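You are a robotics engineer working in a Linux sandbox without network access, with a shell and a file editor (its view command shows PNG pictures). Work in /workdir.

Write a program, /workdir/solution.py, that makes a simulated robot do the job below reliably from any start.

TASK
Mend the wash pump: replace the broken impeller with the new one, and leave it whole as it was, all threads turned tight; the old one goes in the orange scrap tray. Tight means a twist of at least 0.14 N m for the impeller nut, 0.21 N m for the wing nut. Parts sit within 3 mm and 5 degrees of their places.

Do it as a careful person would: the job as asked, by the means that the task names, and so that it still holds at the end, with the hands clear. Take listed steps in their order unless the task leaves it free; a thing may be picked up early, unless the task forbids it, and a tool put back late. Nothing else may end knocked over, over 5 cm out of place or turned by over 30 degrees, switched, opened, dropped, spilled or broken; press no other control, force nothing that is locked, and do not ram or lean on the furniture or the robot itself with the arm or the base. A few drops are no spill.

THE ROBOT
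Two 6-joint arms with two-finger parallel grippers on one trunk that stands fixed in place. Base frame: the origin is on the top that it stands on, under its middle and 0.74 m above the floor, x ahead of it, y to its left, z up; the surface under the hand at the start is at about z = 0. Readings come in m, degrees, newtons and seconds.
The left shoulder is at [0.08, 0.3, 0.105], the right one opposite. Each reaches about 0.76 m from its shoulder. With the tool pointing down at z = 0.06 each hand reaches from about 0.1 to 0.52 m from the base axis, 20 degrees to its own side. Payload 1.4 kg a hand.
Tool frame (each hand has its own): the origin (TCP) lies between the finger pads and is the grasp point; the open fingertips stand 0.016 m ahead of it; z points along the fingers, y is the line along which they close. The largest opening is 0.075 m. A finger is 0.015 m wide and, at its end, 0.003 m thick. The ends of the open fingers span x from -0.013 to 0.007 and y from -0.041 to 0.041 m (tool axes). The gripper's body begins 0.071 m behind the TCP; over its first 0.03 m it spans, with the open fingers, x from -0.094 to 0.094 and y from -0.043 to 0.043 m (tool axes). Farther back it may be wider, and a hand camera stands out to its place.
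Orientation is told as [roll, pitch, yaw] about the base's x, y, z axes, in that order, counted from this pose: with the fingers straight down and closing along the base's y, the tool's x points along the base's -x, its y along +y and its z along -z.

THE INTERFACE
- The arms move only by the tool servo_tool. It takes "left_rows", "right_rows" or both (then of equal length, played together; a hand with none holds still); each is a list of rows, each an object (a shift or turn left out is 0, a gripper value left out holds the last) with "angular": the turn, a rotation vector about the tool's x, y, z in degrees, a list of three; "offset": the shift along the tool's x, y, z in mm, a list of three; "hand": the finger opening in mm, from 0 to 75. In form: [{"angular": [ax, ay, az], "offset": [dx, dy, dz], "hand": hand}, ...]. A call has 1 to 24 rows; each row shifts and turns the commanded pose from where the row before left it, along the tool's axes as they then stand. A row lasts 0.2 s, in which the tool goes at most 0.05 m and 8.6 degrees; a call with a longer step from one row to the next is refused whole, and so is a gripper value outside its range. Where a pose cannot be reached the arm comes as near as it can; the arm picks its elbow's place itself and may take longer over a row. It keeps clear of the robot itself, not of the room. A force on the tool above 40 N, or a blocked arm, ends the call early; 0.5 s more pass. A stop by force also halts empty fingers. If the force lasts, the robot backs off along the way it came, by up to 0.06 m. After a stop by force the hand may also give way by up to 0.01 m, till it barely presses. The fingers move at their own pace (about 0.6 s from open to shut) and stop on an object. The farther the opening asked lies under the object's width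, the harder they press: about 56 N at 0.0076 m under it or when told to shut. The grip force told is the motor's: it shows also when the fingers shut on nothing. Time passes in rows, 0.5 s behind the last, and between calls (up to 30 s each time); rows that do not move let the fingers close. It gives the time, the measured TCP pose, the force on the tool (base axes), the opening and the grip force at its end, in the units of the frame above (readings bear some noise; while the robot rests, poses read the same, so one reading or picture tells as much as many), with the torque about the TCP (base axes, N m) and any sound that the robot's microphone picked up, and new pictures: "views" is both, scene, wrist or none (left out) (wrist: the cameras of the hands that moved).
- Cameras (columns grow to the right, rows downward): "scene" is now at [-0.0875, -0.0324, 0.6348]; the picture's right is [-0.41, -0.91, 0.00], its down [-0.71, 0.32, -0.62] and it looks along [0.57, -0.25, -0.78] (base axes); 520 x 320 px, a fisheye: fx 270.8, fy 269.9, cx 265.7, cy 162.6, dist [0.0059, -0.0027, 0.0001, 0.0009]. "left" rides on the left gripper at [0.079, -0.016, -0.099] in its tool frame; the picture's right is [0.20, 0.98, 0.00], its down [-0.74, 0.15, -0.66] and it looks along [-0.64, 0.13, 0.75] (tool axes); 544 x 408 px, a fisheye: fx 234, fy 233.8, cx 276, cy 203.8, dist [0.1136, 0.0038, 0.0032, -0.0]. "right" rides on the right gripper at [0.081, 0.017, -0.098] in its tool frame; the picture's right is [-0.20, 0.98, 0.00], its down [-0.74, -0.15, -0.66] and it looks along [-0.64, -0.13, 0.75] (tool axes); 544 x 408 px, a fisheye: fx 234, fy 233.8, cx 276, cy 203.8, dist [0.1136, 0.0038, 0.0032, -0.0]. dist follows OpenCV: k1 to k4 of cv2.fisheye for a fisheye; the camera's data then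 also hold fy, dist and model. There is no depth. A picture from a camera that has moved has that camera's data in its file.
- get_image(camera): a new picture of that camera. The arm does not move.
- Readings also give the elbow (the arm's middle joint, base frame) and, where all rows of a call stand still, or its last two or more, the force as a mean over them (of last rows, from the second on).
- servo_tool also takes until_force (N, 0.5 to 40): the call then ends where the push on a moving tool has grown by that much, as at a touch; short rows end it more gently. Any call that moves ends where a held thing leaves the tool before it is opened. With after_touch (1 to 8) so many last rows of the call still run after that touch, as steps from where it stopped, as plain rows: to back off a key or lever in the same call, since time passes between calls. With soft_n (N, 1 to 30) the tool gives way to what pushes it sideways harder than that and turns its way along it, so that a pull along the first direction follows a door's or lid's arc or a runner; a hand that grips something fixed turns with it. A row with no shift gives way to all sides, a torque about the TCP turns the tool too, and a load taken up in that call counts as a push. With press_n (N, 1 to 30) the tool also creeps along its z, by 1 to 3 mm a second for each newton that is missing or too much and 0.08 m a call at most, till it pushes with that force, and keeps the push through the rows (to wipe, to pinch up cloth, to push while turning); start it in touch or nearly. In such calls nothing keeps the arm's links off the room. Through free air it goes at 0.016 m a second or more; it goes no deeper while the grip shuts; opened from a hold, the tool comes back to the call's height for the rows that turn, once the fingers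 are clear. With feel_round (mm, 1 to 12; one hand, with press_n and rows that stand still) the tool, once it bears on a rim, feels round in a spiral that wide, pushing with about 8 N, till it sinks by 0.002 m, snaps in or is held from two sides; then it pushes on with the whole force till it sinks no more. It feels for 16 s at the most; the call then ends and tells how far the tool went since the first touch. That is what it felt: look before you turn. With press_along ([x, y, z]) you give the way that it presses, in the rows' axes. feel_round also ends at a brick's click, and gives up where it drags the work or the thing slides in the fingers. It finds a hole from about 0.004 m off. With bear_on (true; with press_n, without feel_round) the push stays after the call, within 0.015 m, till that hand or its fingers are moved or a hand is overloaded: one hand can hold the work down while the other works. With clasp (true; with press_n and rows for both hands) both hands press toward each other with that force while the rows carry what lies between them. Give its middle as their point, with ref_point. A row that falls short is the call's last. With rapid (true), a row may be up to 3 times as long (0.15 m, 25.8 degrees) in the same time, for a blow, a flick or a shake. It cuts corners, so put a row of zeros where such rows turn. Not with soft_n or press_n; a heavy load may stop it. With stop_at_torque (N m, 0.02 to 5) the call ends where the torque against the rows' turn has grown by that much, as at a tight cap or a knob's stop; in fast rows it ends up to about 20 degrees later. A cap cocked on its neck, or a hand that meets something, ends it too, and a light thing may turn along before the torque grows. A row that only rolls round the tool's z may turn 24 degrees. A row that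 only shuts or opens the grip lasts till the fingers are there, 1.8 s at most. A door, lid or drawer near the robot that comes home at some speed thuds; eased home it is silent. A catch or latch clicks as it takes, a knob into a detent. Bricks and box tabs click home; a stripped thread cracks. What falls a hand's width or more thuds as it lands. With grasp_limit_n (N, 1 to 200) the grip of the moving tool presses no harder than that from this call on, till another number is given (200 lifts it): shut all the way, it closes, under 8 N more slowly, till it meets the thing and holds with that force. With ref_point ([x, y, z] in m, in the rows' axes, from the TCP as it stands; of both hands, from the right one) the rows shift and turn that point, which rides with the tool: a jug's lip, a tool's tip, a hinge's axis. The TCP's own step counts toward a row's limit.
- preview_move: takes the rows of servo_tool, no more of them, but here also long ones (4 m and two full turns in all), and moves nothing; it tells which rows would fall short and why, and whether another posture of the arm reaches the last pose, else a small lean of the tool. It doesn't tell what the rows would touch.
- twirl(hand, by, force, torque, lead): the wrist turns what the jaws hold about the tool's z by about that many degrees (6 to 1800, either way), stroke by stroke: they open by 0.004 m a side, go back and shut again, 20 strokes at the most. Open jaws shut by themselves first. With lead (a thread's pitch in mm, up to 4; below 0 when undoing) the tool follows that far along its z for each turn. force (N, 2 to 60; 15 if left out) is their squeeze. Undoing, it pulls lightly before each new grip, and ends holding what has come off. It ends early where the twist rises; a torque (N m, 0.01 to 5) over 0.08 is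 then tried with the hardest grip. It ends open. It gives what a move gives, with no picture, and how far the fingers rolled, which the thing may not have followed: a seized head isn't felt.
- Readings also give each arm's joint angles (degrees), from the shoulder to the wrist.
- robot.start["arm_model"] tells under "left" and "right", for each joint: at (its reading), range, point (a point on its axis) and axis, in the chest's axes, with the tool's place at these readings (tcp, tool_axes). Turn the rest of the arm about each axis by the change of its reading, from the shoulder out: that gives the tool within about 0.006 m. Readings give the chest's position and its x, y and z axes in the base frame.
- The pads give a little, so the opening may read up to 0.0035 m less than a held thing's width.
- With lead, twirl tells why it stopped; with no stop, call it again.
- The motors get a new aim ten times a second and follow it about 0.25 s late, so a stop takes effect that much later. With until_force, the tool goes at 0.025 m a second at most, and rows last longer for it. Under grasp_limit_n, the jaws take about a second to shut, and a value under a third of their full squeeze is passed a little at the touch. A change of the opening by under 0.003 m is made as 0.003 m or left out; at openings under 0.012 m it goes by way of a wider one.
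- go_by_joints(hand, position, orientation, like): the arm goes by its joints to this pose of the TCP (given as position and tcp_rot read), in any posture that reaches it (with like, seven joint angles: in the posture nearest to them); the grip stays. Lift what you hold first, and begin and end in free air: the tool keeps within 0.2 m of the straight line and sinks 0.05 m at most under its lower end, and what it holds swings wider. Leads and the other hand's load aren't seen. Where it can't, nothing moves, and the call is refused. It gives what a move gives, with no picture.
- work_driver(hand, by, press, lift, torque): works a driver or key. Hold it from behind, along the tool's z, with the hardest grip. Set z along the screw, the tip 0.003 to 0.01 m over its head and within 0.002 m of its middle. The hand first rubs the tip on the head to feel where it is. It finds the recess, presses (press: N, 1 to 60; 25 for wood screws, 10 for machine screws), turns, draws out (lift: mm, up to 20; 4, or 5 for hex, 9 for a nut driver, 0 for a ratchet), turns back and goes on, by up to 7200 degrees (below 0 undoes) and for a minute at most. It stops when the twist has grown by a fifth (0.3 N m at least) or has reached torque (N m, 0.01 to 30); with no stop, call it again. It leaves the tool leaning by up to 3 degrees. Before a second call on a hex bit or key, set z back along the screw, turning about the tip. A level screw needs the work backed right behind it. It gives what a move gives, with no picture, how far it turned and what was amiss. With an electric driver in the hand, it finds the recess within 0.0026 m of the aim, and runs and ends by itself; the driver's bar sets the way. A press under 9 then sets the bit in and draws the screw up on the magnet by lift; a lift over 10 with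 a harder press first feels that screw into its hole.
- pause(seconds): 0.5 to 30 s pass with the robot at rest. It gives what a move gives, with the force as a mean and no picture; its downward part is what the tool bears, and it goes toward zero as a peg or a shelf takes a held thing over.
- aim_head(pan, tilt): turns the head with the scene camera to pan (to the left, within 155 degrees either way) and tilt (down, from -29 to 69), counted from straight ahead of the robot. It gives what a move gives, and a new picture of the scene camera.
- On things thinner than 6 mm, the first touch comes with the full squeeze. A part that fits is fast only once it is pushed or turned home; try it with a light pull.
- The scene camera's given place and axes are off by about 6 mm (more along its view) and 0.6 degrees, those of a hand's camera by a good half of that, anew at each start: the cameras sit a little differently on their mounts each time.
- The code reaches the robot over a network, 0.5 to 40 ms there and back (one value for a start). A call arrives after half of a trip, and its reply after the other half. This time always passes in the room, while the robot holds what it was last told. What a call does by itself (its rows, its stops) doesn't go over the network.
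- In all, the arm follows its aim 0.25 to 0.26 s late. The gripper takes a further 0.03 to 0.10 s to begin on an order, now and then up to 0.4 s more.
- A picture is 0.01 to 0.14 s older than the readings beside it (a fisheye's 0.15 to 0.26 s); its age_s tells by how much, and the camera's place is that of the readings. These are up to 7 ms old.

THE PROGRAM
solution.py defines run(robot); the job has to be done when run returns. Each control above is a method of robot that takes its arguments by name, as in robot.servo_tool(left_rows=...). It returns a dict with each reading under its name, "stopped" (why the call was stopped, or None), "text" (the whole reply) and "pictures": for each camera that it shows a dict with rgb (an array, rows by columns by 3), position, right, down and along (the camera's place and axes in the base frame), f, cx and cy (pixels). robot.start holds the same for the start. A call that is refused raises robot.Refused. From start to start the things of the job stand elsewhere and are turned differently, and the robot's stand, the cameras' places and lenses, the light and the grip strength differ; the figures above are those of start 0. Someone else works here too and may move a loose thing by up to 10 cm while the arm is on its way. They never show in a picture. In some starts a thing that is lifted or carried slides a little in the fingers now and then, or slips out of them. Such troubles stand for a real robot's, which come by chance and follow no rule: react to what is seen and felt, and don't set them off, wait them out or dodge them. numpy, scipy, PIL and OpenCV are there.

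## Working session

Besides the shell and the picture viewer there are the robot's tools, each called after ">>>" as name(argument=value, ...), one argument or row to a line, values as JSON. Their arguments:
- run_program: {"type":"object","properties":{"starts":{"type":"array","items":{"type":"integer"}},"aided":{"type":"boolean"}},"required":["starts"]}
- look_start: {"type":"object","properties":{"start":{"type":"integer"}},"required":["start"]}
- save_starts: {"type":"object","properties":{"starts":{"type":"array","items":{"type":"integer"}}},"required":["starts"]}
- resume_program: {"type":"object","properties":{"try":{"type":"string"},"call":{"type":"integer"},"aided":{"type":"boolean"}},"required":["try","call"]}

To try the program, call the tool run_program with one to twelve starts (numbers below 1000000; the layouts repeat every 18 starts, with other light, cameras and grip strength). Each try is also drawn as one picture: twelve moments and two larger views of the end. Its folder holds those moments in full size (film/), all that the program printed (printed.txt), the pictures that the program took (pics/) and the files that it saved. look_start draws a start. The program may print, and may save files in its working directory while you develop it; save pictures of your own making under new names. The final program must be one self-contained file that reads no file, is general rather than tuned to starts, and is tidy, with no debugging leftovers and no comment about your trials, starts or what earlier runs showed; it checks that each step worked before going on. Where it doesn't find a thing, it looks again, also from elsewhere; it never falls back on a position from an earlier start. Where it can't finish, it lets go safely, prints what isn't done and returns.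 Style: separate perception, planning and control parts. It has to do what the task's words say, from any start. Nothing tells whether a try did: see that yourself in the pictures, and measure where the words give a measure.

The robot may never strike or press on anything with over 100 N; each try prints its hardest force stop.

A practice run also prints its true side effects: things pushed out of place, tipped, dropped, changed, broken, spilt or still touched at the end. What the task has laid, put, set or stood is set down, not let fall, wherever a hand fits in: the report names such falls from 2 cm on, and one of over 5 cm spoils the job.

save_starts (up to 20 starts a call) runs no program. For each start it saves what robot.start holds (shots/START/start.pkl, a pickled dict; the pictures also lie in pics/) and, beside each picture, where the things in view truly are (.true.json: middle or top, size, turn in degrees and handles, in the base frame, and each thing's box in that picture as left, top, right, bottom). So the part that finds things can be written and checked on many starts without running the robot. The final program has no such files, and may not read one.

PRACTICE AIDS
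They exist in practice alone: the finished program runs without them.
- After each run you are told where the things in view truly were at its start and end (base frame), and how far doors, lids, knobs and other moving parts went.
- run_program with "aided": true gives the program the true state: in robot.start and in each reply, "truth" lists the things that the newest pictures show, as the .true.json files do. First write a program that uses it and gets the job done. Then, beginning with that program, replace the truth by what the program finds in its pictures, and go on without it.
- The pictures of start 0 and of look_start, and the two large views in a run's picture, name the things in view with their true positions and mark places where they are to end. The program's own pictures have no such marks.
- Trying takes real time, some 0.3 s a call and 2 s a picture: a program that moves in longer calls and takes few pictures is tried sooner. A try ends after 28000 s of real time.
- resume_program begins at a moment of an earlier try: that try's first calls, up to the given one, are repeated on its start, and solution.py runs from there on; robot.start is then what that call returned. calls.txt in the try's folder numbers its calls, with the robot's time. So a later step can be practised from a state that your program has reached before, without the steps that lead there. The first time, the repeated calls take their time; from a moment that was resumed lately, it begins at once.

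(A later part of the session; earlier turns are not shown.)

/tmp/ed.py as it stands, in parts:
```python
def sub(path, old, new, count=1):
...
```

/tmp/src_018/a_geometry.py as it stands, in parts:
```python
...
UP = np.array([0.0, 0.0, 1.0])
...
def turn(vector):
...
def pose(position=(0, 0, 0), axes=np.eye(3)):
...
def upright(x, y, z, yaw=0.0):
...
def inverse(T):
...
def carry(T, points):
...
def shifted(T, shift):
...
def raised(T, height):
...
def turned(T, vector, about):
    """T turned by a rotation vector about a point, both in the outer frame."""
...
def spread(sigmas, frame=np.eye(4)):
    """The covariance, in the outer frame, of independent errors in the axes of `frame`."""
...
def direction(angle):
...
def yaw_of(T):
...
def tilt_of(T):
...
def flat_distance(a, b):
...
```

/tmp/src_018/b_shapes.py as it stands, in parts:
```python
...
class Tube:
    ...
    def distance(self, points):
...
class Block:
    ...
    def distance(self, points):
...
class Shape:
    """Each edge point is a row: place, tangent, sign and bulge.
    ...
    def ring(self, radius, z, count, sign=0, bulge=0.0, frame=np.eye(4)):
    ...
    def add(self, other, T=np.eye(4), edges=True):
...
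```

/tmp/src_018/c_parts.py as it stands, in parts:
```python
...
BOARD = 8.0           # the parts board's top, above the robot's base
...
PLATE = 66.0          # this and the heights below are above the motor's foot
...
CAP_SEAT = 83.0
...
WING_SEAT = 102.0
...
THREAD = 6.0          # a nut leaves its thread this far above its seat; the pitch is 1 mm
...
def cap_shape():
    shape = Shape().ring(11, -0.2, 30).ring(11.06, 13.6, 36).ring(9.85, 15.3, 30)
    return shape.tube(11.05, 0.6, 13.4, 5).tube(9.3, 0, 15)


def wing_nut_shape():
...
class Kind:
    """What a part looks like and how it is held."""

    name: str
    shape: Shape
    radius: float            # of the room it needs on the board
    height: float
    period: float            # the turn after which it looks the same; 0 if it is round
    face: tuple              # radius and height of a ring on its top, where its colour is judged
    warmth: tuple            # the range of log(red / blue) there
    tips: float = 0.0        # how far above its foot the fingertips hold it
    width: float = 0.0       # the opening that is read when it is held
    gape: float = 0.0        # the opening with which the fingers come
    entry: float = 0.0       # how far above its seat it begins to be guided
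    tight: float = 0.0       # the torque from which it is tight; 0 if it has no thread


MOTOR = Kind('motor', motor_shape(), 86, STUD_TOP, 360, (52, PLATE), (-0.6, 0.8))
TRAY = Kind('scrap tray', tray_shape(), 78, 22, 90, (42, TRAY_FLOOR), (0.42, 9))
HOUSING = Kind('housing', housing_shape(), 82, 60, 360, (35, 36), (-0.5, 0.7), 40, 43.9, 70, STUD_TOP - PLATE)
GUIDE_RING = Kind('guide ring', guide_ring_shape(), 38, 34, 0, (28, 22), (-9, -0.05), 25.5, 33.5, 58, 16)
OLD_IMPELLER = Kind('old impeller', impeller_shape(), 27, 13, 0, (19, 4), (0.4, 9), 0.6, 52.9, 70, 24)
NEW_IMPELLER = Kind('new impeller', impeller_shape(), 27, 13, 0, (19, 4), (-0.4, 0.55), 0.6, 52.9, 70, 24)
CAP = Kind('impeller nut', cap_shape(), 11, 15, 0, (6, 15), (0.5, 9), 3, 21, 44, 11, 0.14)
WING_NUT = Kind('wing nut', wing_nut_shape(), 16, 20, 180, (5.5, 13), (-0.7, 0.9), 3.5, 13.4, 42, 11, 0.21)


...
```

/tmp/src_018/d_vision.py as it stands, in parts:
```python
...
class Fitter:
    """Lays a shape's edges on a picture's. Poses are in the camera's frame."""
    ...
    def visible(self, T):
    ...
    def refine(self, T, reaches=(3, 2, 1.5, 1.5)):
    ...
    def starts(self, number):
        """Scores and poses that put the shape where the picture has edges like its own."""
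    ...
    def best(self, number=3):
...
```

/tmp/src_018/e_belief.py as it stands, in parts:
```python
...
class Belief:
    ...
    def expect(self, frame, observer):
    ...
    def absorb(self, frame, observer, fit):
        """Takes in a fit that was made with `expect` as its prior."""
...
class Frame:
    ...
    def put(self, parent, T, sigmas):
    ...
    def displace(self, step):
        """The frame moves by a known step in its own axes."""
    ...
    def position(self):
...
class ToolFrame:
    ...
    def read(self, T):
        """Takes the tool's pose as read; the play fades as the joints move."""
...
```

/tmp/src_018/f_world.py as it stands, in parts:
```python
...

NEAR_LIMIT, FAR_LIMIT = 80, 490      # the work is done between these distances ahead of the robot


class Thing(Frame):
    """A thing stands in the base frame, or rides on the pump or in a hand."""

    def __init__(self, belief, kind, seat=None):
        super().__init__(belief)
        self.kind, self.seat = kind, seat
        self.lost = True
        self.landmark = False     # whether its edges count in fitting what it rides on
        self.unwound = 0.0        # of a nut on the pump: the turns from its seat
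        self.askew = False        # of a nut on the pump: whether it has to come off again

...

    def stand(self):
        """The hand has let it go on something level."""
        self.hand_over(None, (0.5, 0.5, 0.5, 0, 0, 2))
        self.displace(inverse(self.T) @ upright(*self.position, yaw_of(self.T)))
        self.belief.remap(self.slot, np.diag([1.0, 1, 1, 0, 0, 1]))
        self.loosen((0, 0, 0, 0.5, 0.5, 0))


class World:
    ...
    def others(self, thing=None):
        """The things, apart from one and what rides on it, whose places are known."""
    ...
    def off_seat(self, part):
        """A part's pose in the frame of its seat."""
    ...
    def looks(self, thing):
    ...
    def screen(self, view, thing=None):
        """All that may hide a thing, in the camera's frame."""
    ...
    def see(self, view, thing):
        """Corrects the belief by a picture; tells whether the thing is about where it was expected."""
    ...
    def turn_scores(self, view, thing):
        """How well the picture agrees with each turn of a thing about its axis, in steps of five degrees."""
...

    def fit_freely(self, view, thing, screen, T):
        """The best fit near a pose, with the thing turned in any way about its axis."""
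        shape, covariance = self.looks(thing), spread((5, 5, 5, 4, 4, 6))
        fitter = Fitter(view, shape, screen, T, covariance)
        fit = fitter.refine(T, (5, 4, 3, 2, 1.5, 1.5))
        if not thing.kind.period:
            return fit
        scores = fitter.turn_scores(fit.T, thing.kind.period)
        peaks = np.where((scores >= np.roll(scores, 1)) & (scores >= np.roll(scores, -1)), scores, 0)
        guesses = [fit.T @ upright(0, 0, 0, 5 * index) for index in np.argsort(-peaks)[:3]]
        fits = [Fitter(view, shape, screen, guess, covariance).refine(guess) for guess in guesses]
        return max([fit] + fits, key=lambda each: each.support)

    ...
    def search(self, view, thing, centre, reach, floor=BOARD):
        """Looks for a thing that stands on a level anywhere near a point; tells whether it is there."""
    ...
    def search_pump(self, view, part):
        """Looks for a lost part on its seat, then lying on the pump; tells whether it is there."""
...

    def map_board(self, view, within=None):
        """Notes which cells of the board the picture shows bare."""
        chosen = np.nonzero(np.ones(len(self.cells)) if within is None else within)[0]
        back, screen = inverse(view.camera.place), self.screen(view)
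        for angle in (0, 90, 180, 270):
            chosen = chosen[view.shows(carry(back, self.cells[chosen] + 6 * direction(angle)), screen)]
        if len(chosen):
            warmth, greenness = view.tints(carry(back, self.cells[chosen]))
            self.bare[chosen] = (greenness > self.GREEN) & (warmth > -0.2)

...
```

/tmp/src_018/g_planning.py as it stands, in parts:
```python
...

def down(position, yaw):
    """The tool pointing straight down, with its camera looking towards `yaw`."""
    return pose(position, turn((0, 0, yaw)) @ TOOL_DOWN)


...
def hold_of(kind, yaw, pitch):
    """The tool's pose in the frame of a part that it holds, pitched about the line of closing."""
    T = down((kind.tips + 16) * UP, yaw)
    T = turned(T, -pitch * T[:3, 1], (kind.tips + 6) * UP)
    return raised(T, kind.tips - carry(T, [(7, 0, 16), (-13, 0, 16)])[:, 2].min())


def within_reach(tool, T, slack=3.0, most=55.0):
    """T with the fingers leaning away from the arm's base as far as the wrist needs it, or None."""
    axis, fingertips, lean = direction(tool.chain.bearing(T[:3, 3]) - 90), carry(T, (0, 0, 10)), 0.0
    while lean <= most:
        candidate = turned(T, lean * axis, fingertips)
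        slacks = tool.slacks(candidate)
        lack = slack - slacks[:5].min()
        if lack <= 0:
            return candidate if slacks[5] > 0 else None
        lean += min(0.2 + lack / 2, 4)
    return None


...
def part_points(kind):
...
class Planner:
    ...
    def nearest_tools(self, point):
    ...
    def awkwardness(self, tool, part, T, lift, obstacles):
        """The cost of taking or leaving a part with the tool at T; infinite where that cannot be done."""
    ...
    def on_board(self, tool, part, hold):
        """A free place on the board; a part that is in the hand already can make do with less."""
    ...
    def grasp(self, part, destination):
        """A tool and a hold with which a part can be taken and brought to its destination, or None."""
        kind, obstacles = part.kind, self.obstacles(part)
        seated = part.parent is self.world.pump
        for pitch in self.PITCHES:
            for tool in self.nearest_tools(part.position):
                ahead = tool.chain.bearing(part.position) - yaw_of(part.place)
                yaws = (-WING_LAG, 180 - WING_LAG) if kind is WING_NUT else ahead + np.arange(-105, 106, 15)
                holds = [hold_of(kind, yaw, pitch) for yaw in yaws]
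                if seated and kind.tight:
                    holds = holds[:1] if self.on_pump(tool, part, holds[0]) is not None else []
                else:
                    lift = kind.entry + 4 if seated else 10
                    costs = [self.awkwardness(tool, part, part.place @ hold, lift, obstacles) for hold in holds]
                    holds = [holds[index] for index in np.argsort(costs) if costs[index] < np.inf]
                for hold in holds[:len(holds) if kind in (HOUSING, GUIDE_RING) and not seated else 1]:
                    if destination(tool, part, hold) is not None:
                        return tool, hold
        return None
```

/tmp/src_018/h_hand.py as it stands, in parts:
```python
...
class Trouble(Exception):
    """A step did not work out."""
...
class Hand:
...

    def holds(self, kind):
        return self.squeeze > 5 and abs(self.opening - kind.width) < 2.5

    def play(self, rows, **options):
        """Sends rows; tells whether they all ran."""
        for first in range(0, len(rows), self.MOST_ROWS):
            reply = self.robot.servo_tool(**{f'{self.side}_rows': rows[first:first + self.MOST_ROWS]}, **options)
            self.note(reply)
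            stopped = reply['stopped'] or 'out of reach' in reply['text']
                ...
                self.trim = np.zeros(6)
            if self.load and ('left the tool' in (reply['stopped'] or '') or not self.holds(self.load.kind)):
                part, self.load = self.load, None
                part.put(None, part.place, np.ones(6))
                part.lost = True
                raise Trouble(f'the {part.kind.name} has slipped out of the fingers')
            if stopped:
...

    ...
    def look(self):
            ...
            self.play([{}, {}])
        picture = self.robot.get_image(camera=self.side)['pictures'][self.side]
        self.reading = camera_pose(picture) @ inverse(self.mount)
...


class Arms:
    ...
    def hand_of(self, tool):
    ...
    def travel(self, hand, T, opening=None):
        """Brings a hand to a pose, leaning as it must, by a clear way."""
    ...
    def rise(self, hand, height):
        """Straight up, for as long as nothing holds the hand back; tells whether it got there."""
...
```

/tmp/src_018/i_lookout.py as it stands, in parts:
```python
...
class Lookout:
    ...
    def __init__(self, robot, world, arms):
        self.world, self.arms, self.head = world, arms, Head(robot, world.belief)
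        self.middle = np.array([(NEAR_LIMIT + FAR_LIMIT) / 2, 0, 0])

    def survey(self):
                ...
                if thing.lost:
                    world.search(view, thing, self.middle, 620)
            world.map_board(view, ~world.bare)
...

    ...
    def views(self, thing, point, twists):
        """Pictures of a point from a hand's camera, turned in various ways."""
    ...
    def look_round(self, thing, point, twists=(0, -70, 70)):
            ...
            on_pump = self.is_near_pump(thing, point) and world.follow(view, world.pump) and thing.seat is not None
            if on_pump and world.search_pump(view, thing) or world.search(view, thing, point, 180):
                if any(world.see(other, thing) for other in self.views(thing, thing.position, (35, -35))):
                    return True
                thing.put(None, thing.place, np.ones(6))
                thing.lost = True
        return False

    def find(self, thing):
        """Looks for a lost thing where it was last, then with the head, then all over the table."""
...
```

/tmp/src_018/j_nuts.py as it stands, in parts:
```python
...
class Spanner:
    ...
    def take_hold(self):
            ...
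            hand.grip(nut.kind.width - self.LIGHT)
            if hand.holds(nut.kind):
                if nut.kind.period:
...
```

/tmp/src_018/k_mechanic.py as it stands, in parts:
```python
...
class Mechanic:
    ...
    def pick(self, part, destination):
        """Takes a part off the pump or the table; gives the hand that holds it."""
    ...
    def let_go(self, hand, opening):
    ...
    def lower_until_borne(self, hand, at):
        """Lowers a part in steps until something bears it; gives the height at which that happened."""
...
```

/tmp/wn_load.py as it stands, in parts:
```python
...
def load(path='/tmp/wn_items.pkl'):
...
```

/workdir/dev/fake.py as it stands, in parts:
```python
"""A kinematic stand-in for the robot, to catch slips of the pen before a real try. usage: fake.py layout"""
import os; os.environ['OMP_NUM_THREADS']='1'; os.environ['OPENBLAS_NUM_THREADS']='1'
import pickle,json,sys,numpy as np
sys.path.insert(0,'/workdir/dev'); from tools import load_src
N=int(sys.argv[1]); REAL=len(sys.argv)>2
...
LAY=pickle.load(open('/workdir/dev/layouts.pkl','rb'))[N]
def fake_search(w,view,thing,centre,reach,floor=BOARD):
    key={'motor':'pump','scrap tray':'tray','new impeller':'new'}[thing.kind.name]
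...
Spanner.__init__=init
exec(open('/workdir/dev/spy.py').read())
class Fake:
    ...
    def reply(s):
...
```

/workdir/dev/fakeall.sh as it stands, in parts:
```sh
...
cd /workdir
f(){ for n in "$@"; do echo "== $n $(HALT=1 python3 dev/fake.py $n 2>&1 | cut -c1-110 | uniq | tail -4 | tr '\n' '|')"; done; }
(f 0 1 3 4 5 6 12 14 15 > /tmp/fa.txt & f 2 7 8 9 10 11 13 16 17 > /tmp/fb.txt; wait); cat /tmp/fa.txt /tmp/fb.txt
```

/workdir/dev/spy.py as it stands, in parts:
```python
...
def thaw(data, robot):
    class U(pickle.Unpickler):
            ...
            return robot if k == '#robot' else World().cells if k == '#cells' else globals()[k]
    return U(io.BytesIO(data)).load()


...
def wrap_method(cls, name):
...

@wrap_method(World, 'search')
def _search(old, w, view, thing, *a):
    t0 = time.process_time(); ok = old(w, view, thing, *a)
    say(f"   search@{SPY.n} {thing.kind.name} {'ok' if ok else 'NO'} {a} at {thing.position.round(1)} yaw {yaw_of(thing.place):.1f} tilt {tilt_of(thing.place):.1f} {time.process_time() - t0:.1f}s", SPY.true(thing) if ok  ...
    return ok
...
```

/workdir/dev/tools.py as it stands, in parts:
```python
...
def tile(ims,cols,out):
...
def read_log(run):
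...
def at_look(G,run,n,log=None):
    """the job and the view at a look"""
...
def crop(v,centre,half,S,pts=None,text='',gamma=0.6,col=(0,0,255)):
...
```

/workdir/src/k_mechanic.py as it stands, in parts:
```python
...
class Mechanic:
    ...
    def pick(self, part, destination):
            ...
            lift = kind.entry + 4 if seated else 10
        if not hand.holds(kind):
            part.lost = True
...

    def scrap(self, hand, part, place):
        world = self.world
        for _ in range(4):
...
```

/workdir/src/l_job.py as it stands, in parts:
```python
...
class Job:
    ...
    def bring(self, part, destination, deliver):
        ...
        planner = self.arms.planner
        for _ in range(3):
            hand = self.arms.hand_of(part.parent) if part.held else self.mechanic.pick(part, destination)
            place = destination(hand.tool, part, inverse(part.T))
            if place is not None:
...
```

View /workdir/v/pics.png

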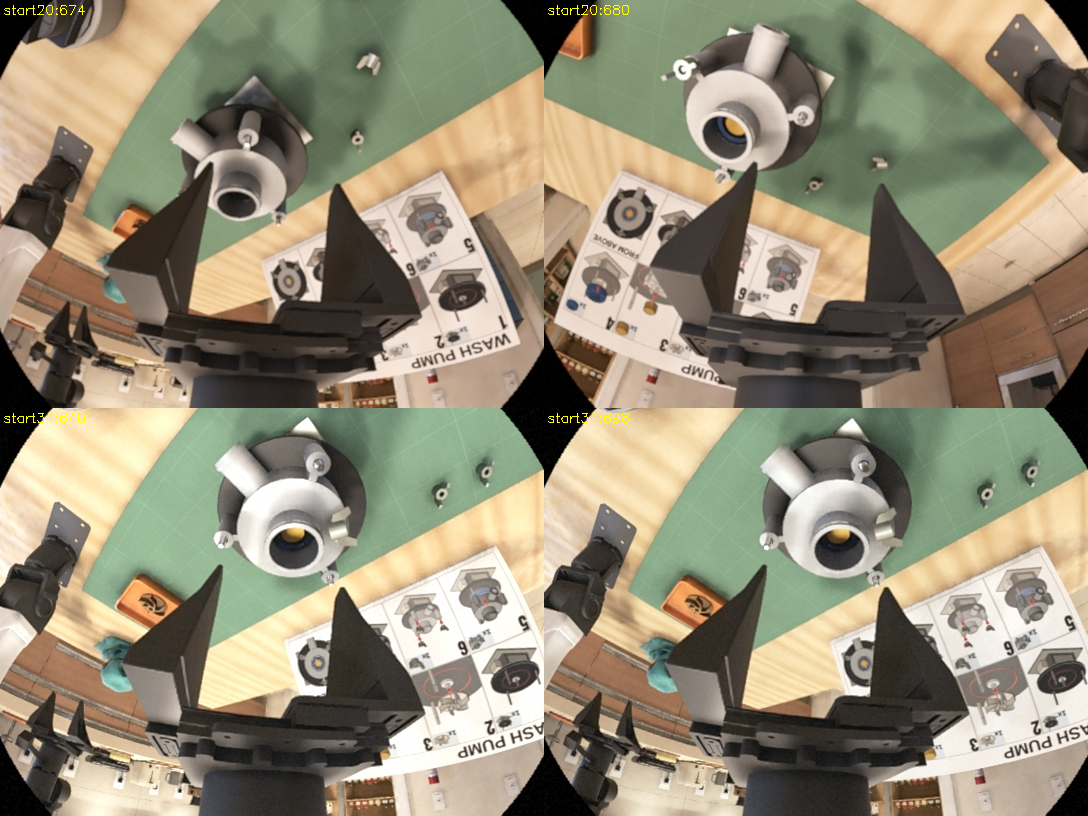

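```bash
cd /workdir; python3 - <<'EOF'
exec(open('/tmp/ed.py').read())
# ---- parts
sub('src/c_parts.py', '''    shape = Shape().ring(11, -0.2, 30).ring(11.06, 13.6, 36).ring(9.85, 15.3, 30)
''', '''    shape = Shape().ring(11, -0.2, 30).ring(11.06, 13.6, 36).ring(9.85, 15.3, 30).ring(3.3, -0.1, 16, -1)
''')
sub('src/c_parts.py', '''    face: tuple              # radius and height of a ring on its top, where its colour is judged
''', '''    face: tuple              # radius and height of a ring, where its colour is judged
''')
sub('src/c_parts.py', '''    tight: float = 0.0       # the torque from which it is tight; 0 if it has no thread

''', '''    tight: float = 0.0       # the torque from which it is tight; 0 if it has no thread
    tumbles: tuple = ()      # the poses over a spot on the ground in which it may lie after a fall


def tumbled(height, tilt, middle):
    """A part tilted about its x, with a point of its axis at some height over the origin."""
    return pose(height * UP, turn((tilt, 0, 0))) @ pose(-middle * UP)

''')
sub('src/c_parts.py', '''CAP = Kind('impeller nut', cap_shape(), 11, 15, 0, (6, 15), (0.5, 9), 3, 21, 44, 11, 0.14)
WING_NUT = Kind('wing nut', wing_nut_shape(), 16, 20, 180, (5.5, 13), (-0.7, 0.9), 3.5, 13.4, 42, 11, 0.21)
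''', '''CAP = Kind('impeller nut', cap_shape(), 11, 15, 0, (6, 11), (0.5, 9), 3, 21, 44, 11, 0.14,
           (tumbled(11, 90, 7.5), tumbled(7.5, 180, 7.5)))
WING_NUT = Kind('wing nut', wing_nut_shape(), 16, 20, 180, (5, 10), (-0.7, 0.9), 3.5, 13.4, 42, 11, 0.21,
                (tumbled(7.5, 90, 10),))
''')

# ---- world
s = open('src/f_world.py').read()
a, b = s.index('    def fit_freely('), s.index('    def map_board(')
s = s[:a] + '''    def search(self, view, thing, spots):
        """Looks for a thing that rests anywhere near some spots; tells whether it is there."""
        finders = [Finder(self, view, thing, rest) for rest in (np.eye(4),) + thing.kind.tumbles]
        finds = [(fit, finder) for finder in finders for fit in finder.finds(spots)]
        if not finds:
            return False
        fit, finder = max(finds, key=lambda find: find[0].support)
        ground, rocking = view.camera.place @ fit.T, {MOTOR: 0.15, TRAY: 1.5}.get(thing.kind, 5)
        if finder.is_on_pump(fit.T):
            thing.put(None, ground, (10, 10, 10, 10, 10, 10))
        else:
            level = upright(*ground[:2, 3], BOARD, yaw_of(ground))
            thing.put(None, level, (30, 30, 0.3 + rocking / 2, rocking, rocking * (1 + 2 * finder.on_side), 10))
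        thing.displace(finder.rest)
        thing.lost, thing.toppled = False, finder.rest[2, 2] < 0.5
        fitter = Fitter(view, self.looks(thing), finder.screen, *self.belief.expect(thing, view.camera))
        self.belief.absorb(thing, view.camera, fitter.refine(fit.T @ finder.rest))
        return True

    def follow(self, view, thing):
        """Looks where a thing should be, and round there if it has been moved; tells whether it is there."""
        return self.see(view, thing) or self.search(view, thing, spots_near(thing.position, 135))

    def search_seat(self, view, part):
        """Looks for a lost part on its seat; tells whether it is there."""
        was, height = part.place, np.clip(part.unwound, 0, THREAD)
        part.put(self.pump, raised(part.seat, height), (0.7, 0.7, 1.5, 1, 1, 1))
        part.landmark = part.toppled = False
        if part.kind is WING_NUT:
            part.displace(upright(0, 0, 0, 5 * np.argmax(self.turn_scores(view, part))))
        elif part.kind is GUIDE_RING:
            part.displace(upright(0, 0, 0, yaw_of(inverse(part.place) @ was)))
        part.lost = False
        if not (self.see(view, part) and np.hypot(*self.off_seat(part)[:2, 3]) < 3):
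            part.lose(was)
        return not part.lost

    def spots_on_pump(self):
        return [spot for level in (PLATE, CAP_SEAT, WING_SEAT)
                for spot in spots_near(self.pump.position, 50, self.pump.position[2] + level)]

''' + s[b:].rstrip('\n') + '''


class Finder:
    """Searches a picture for a thing that rests in a certain way. Poses are those of the ground under it."""

    def __init__(self, world, view, thing, rest):
        self.world, self.view, self.thing, self.rest = world, view, thing, rest
        self.shape, self.screen = Shape().add(world.looks(thing), rest), world.screen(view, thing)
        self.on_side = abs(rest[2, 2]) < 0.5
        self.period = 360 if self.on_side else thing.kind.period

    def fitter(self, T, sigmas):
        return Fitter(self.view, self.shape, self.screen, T, spread(sigmas))

    def colour_share(self, T):
        return self.world.colour_share(self.view, self.thing.kind, T @ self.rest, self.screen)

    def is_on_pump(self, T):
        return (self.view.camera.place @ T)[2, 3] > BOARD + PLATE / 2

    def is_possible(self, T):
        """Whether the thing would be in the work space, and its middle in nothing else."""
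        middle = carry(T @ self.rest, [self.thing.kind.height / 2 * UP])
        return (self.view.camera.place @ T)[0, 3] < FAR_LIMIT and self.screen.distance(middle)[0] > 3

    def leads(self, spots):
        """Poses near the spots where the picture has edges like the thing's, the likeliest first."""
        thing, back = self.thing, inverse(self.view.camera.place)
        guesses = [back @ upright(*spot, 0 if self.period else yaw_of(thing.place)) for spot in spots]
        if thing.kind is TRAY:
            guesses = [T @ upright(0, 0, 0, yaw) for T in guesses if self.colour_share(T) > 0.5
                       for yaw in range(0, 90, 10)]
        elif self.on_side:
            guesses = [T @ upright(0, 0, 0, yaw) for T in guesses for yaw in range(0, 360, 24)]
        leads = [lead for T in guesses for lead in self.fitter(T, (9, 9, 0.5, 0.3, 0.3, 0.3)).starts(2)]
        taken = [carry(back, other.position) for other in self.world.others(thing) if other.kind.radius < 50]
        for _, T in sorted(leads, key=lambda lead: -lead[0]):
            if all(np.linalg.norm(T[:3, 3] - other) > 8 for other in taken):
                taken.append(T[:3, 3])
                if self.colour_share(T) > 0.55 and self.is_possible(T):
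                    yield T

    def fit(self, T):
        """The best fit near a lead, with the thing turned in any way on the ground."""
        sigmas = (5, 5, 8, 12, 12, 6) if self.is_on_pump(T) else (5, 5, 5, 4, 4 + 8 * self.on_side, 6)
        fitter = self.fitter(T, sigmas)
        fit = fitter.refine(T, (5, 4, 3, 2, 1.5, 1.5))
        if not self.period:
            return fit
        scores = fitter.turn_scores(fit.T, self.period)
        peaks = np.where((scores >= np.roll(scores, 1)) & (scores >= np.roll(scores, -1)), scores, 0)
        guesses = [fit.T @ upright(0, 0, 0, 5 * index) for index in np.argsort(-peaks)[:3]]
        return max([fit] + [self.fitter(guess, sigmas).refine(guess) for guess in guesses], key=lambda f: f.support)

    def finds(self, spots):
        """The fits near the spots that can be believed."""
        needed = World.SURER if self.thing.kind.radius > 50 else World.SUREST
        fits = [self.fit(T) for T in islice(self.leads(spots), 5 if self.thing.kind.radius > 50 else 8)]
        return [fit for fit in fits if fit.support > needed and fit.count > 0.3 * len(self.shape.edges)
                and self.colour_share(fit.T) > 0.75 and self.is_possible(fit.T)]


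'''
open('src/f_world.py', 'w').write(s)
sub('src/f_world.py', '''ahead of the robot

''', '''ahead of the robot


def spots_near(centre, reach, level=BOARD):
    offsets = 45.0 * np.arange(-int(reach / 45), int(reach / 45) + 1)
    return [(centre[0] + x, centre[1] + y, level) for x in offsets for y in offsets
            if np.hypot(x, y) <= reach + 20 and NEAR_LIMIT < centre[0] + x < FAR_LIMIT]

''')
sub('src/f_world.py', '''        self.lost = True
        self.landmark''', '''        self.lost, self.toppled = True, False
        self.landmark''')
sub('src/f_world.py', '''    def stand(self):
''', '''    def lose(self, place):
        """All that is known is that it was last about there."""
        self.put(None, place, np.ones(6))
        self.lost = True

    def stand(self):
''')

# ---- planning
sub('src/g_planning.py', '''    T = turned(T, -pitch * T[:3, 1], (kind.tips + 6) * UP)
    return raised(T, kind.tips - carry(T, [(7, 0, 16), (-13, 0, 16)])[:, 2].min())
''', '''    T = turned(T, -pitch * T[:3, 1], (kind.tips + 6) * UP)
    return raised(T, kind.tips - carry(T, FINGERTIP)[:, 2].min())
''')
sub('src/g_planning.py', '''def down(position, yaw):''', '''FINGERTIP = np.array([(7.0, 0, 16), (-13, 0, 16)])
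MOST_LEAN = 33.0      # with its fingertips on the board, the gripper's body still clears it at this lean


def down(position, yaw):''')
sub('src/g_planning.py', '''def within_reach(''', '''def toppled_hold(part, side, lean):
    """The hold across a part that has fallen over, with the gripper leaning towards the part's top."""
    middle, yaw = carry(part.place, 0.55 * part.kind.height * UP), yaw_of(part.place)
    T = turned(down(middle, yaw + 90 * side), lean * direction(yaw), middle) @ pose(-FINGERTIP.mean(0))
    spare = carry(T, FINGERTIP)[:, 2].min() - carry(part.place, part_points(part.kind))[:, 2].min() - 1.5
    return inverse(part.place) @ T @ pose((0, 0, spare / np.cos(np.radians(lean))))


def righting_pose(part):
    """The tool's pose over a spot on the ground that brings the toppled part in it nearest to upright."""
    T = turned(down(np.zeros(3), -90 * np.sign(part.T[1, 0])), (-MOST_LEAN, 0, 0), np.zeros(3))
    points = carry(T @ part.T, part_points(part.kind))
    return shifted(T, -np.r_[points[:, :2].mean(0), min(points[:, 2].min(), carry(T, FINGERTIP)[:, 2].min())])


def within_reach(''')
sub('src/g_planning.py', '''        seated = part.parent is self.world.pump
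        for pitch in self.PITCHES:
''', '''        if part.toppled:
            plans = ((tool, toppled_hold(part, side, lean)) for lean in MOST_LEAN * np.array([1, 0.8, 0.5, 0, -0.5])
                     for tool in self.nearest_tools(part.position) for side in (-1, 1))
            return next(((tool, hold) for tool, hold in plans
                         if self.awkwardness(tool, part, part.place @ hold, 10, obstacles) < np.inf), None)
        seated = part.parent is self.world.pump
        for pitch in self.PITCHES:
''')

# ---- hand
sub('src/h_hand.py', '''            if self.load and ('left the tool' in (reply['stopped'] or '') or not self.holds(self.load.kind)):
                part, self.load = self.load, None
                part.put(None, part.place, np.ones(6))
                part.lost = True
''', '''            if self.load and ('left the tool' in (reply['stopped'] or '') or not self.holds(self.load)):
                part, self.load = self.load, None
                part.lose(part.place)
''')
sub('src/h_hand.py', '''    def holds(self, kind):
        return self.squeeze > 5 and abs(self.opening - kind.width) < 2.5
''', '''    def holds(self, part):
        return self.squeeze > 5 and -2.5 < self.opening - part.kind.width < (22 if part.toppled else 2.5)
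''')
s = open('src/j_nuts.py').read().replace('hand.holds(nut.kind)', 'hand.holds(nut)'); open('src/j_nuts.py', 'w').write(s)
sub('src/k_mechanic.py', 'hand.holds(kind)', 'hand.holds(part)')

# ---- lookout
sub('src/i_lookout.py', '''        self.middle = np.array([(NEAR_LIMIT + FAR_LIMIT) / 2, 0, 0])
''', '''        self.everywhere = spots_near(((NEAR_LIMIT + FAR_LIMIT) / 2, 0), 620)
''')
sub('src/i_lookout.py', 'world.search(view, thing, self.middle, 620)', 'world.search(view, thing, self.everywhere)')
sub('src/i_lookout.py', 'thing, self.middle, 620)', 'thing, self.everywhere)')
sub('src/i_lookout.py', '''            if on_pump and world.search_pump(view, thing) or world.search(view, thing, point, 180):
                if any(world.see(other, thing) for other in self.views(thing, thing.position, (35, -35))):
                    return True
                thing.put(None, thing.place, np.ones(6))
                thing.lost = True
''', '''            spots = spots_near(point, 180) + (world.spots_on_pump() if on_pump else [])
            if on_pump and world.search_seat(view, thing) or world.search(view, thing, spots):
                if any(world.see(other, thing) for other in self.views(thing, thing.position, (35, -35))):
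                    return True
                thing.lose(thing.place)
''')

# ---- mechanic, job
sub('src/k_mechanic.py', '''    def scrap(self, hand, part, place):
''', '''    def stand_up(self, hand, part):
        """Sets a toppled part on the board, tipped so far that it should fall on its foot, and finds it again."""
        T = righting_pose(part)
        place = self.planner.on_board(hand.tool, part, T)
        if place is None:
            raise Trouble(f'there is no room to stand the {part.kind.name} up')
        self.arms.travel(hand, raised(place @ T, 25))
        self.lower_until_borne(hand, partial(raised, place @ T))
        self.let_go(hand, part.kind.gape)
        part.lose(place)
        self.arms.rise(hand, 40)
        self.lookout.find(part)

    def scrap(self, hand, part, place):
''')
sub('src/l_job.py', '''        for _ in range(3):
            hand = self.arms.hand_of(part.parent) if part.held else self.mechanic.pick(part, destination)
''', '''        for _ in range(5):
            hand = self.arms.hand_of(part.parent) if part.held else self.mechanic.pick(part, destination)
            if part.toppled:
                self.mechanic.stand_up(hand, part)
                continue
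''')
sub('dev/spy.py', '''{'ok' if ok else 'NO'} {a} at''', '''{'ok' if ok else 'NO'} {'TOPPLED ' * thing.toppled}{' '.join(FOUND)} at''')
sub('dev/spy.py', '''@wrap_method(World, 'search')
def _search(old, w, view, thing, *a):
''', '''FOUND = []


@wrap_method(Finder, 'finds')
def _finds(old, f, spots):
    fits = old(f, spots); FOUND.append(str(sorted((round(float(x.support), 2) for x in fits), reverse=True)[:3])); return fits


@wrap_method(World, 'search')
def _search(old, w, view, thing, *a):
    del FOUND[:]
''')
sub('dev/spy.py', '''    return U(io.BytesIO(data)).load()
''', '''    job = U(io.BytesIO(data)).load()
    for t in job.world.things: t.__dict__.setdefault('toppled', False)
    job.lookout.everywhere = spots_near(((NEAR_LIMIT + FAR_LIMIT) / 2, 0), 620)
    return job
''')
sub('dev/fake.py', 'def fake_search(w,view,thing,centre,reach,floor=BOARD):', 'def fake_search(w,view,thing,spots):')
EOF
./mk.sh dev/spy.py; cat > /tmp/ts.py <<'EOF'
import os; os.environ['OMP_NUM_THREADS']='1'
import sys,re,time; sys.path.insert(0,'/workdir/dev'); from tools import *
G=env(); globals().update(G)
run,attr=sys.argv[1].replace('s','_start'),sys.argv[2]; lo,hi=map(int,sys.argv[3:5]); log=read_log(run); ims=[]
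for n in [k for k in log if lo<=k<=hi and log[k]['name']=='get_image'][:int(os.environ.get('N',8))]:
    job,h,v=at_look(G,run,n,log); w=job.world; c=eval('w.'+attr); p=c.position; c.lose(c.place)
    on=flat_distance(h.place[:3,3],w.pump.position)<170 and w.see(v,w.pump)
    spots=spots_near(h.place[:3,3],180)+(w.spots_on_pump() if on else []); t0=time.time(); out=[]; best=None
    for rest in (np.eye(4),)+c.kind.tumbles:
        f=Finder(w,v,c,rest); fits=sorted([f.fit(T) for T in islice(f.leads(spots),8)],key=lambda x:-x.support); seen=[]
        for x in fits[:8]:
            P=v.camera.place@x.T
            if len(seen)<3 and all(np.linalg.norm(P[:3,3]-s)>12 for s in seen) and x.support>0.45:
                seen.append(P[:3,3]); ok=x.count>0.3*len(f.shape.edges) and f.colour_share(x.T)>.75 and f.is_possible(x.T)
                out.append(f"{'U' if rest[2,2]>.5 else 'S' if f.on_side else 'D'}{'' if ok else '(x)'} {x.support:.2f} n{x.count} {P[:3,3].round()} y{yaw_of(P):.0f} t{tilt_of(P):.0f}")
                if ok and (best is None or x.support>best[0].support): best=(x,f)
    print(n,f'{time.time()-t0:.0f}s',' | '.join(out).replace('. ',' ').replace('.]',']'),flush=True)
    if best: x,f=best; ims.append(crop(v,carry(x.T,(0,0,7)),30,4,carry(x.T,f.fitter(x.T,np.ones(6)).visible(x.T)[:,:3]),f'{n} {x.support:.2f}'))
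tile(ims,4,f'/workdir/v/ts_{sys.argv[1]}.png')
EOF
(python3 /tmp/ts.py 019s20 'nuts[1]' 672 700 > /tmp/a.txt 2>&1 & python3 /tmp/ts.py 019s34 'nuts[2]' 638 700 > /tmp/b.txt 2>&1; wait); cat /tmp/a.txt /tmp/b.txt
```

```text
2389 solution.py
674 7s U 0.50 n87 [214  60 121] y145 t2 | U 0.49 n54 [301  57   6] y102 t4 | S(x) 0.55 n32 [219   5 111] y-87 t10 | S 0.53 n66 [248  78 110] y-39 t3 | S 0.47 n58 [202  57  88] y-1 t12
677 7s U(x) 0.68 n17 [307 -24  75] y-4 t12 | U 0.52 n91 [226  62 121] y81 t4 | S 0.55 n34 [244  -1 113] y16 t8 | S 0.53 n66 [205  29  83] y-107 t12 | S 0.51 n71 [222  60 113] y59 t9
680 7s U(x) 0.49 n62 [188  10  86] y-2 t11 | U 0.48 n42 [297  15 108] y44 t9 | U 0.47 n90 [205  47 112] y3 t10 | S 0.63 n35 [200  13  77] y1 t11 | S(x) 0.57 n40 [260 -10 104] y-150 t15 | S 0.56 n55 [198  16  93] y2 t16
683 7s U 0.50 n87 [214  58 114] y154 t10 | U(x) 0.48 n26 [216 -29  76] y158 t22 | U 0.48 n88 [266 172   6] y36 t8 | S 0.77 n36 [212 -33 112] y-64 t12 | S(x) 0.62 n25 [255 -14 108] y-46 t1 | S(x) 0.61 n29 [206 -18 113] y-51 t6
686 7s U(x) 0.72 n20 [310 -22  74] y64 t5 | U(x) 0.54 n36 [309 -15  85] y178 t18 | U 0.54 n53 [227  57 116] y-2 t6 | S(x) 0.54 n27 [245   1 105] y18 t15 | S 0.51 n64 [302  39  97] y116 t8 | S 0.47 n45 [209  41 112] y85 t8
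691 7s U(x) 0.77 n26 [215  -4   8] y0 t1 | U(x) 0.45 n87 [217 -66   5] y179 t6 | S 0.58 n51 [211  28  89] y-125 t23 | S 0.53 n73 [205 -78 122] y49 t5 | S 0.51 n46 [247  24 111] y174 t22
694 7s U(x) 0.71 n27 [206 -40 107] y-0 t8 | U(x) 0.68 n19 [308  24  73] y6 t10 | U(x) 0.49 n64 [255 -71  56] y-3 t5 | S(x) 0.93 n19 [308  15  71] y-47 t10 | S(x) 0.53 n24 [209 -37 108] y104 t7 | S(x) 0.52 n36 [254  -9 118] y-174 t13
697 7s U(x) 0.61 n14 [312  24  74] y-1 t6 | U 0.48 n62 [226 -65  91] y79 t6 | S 0.50 n52 [209 -29 108] y-97 t12 | S(x) 0.49 n30 [224  18 111] y-145 t11 | S 0.49 n37 [309 -17  89] y91 t8
640 7s U 0.57 n33 [237   3  89] y2 t8 | U(x) 0.56 n48 [209  61  76] y0 t13 | S 0.54 n54 [206  25  96] y125 t16 | S(x) 0.53 n40 [256  49 110] y23 t16 | S 0.49 n36 [239 105  78] y-49 t3
643 8s U 0.48 n88 [312  59 119] y117 t10 | U 0.47 n67 [274  83 105] y63 t12 | S 0.62 n70 [231 101 108] y-139 t8 | S 0.55 n68 [298  70 106] y121 t4 | S 0.48 n84 [287  87 120] y5 t15
646 8s U 0.53 n41 [241 100  88] y166 t10 | U 0.52 n78 [279  81 107] y150 t39 | U 0.51 n51 [280 109  69] y7 t16 | S 0.75 n65 [280  86 109] y161 t21 | S(x) 0.64 n47 [247  54 111] y74 t11 | S(x) 0.61 n21 [205  36  77] y-175 t8
649 7s U(x) 0.58 n15 [285  70 113] y160 t4 | U(x) 0.57 n86 [215 113   7] y-2 t8 | U 0.50 n87 [213 107 119] y169 t3 | S 0.62 n60 [207  25  91] y-44 t9 | S 0.57 n42 [216  78  95] y123 t7 | S 0.53 n57 [255 113 105] y153 t7
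652 7s U(x) 0.63 n11 [343  -1   7] y-0 t0 | U 0.54 n90 [312  60 118] y125 t3 | U(x) 0.54 n20 [315  33  73] y2 t4 | S(x) 0.62 n33 [254  43 103] y-16 t18 | S 0.47 n84 [266  96 118] y-51 t14
657 7s U(x) 0.46 n27 [256  -7  93] y99 t3 | S(x) 0.61 n24 [280  -8  93] y65 t8 | S(x) 0.60 n16 [297  10  79] y66 t4 | S 0.55 n69 [208 -36 115] y58 t6
660 7s U 0.47 n86 [310  27 112] y76 t5 | U 0.45 n57 [243  -9   7] y68 t1 | S(x) 0.75 n12 [316  88  74] y-81 t1 | S 0.64 n34 [218  14  96] y48 t15 | S(x) 0.61 n10 [305  80  72] y-114 t5
665 6s U 0.46 n70 [303 112   4] y99 t1 | S(x) 0.49 n57 [218  87   9] y-68 t7 | S 0.49 n63 [214 103   7] y-91 t4
```

```bash
cd /workdir && ls && wc -l src/* && diff -rq src /tmp/src_018; cat mk.sh
```

```text
__pycache__
dev
kin.py
mk.sh
montage.py
pics
runs
shots
solution.py
src
start0
v
   123 src/a_geometry.py
   137 src/b_shapes.py
   147 src/c_parts.py
   194 src/d_vision.py
   230 src/e_belief.py
   273 src/f_world.py
   234 src/g_planning.py
   212 src/h_hand.py
   122 src/i_lookout.py
   157 src/j_nuts.py
   239 src/k_mechanic.py
   105 src/l_job.py
  2173 total
Files src/c_parts.py and /tmp/src_018/c_parts.py differ
Files src/f_world.py and /tmp/src_018/f_world.py differ
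Files src/g_planning.py and /tmp/src_018/g_planning.py differ
Files src/h_hand.py and /tmp/src_018/h_hand.py differ
Files src/i_lookout.py and /tmp/src_018/i_lookout.py differ
Files src/j_nuts.py and /tmp/src_018/j_nuts.py differ
Files src/k_mechanic.py and /tmp/src_018/k_mechanic.py differ
Files src/l_job.py and /tmp/src_018/l_job.py differ
#!/bin/bash
# dev build: sources + given dev files
cd /workdir; cat src/*.py "$@" > solution.py; python3 -m py_compile solution.py && wc -l solution.py
```

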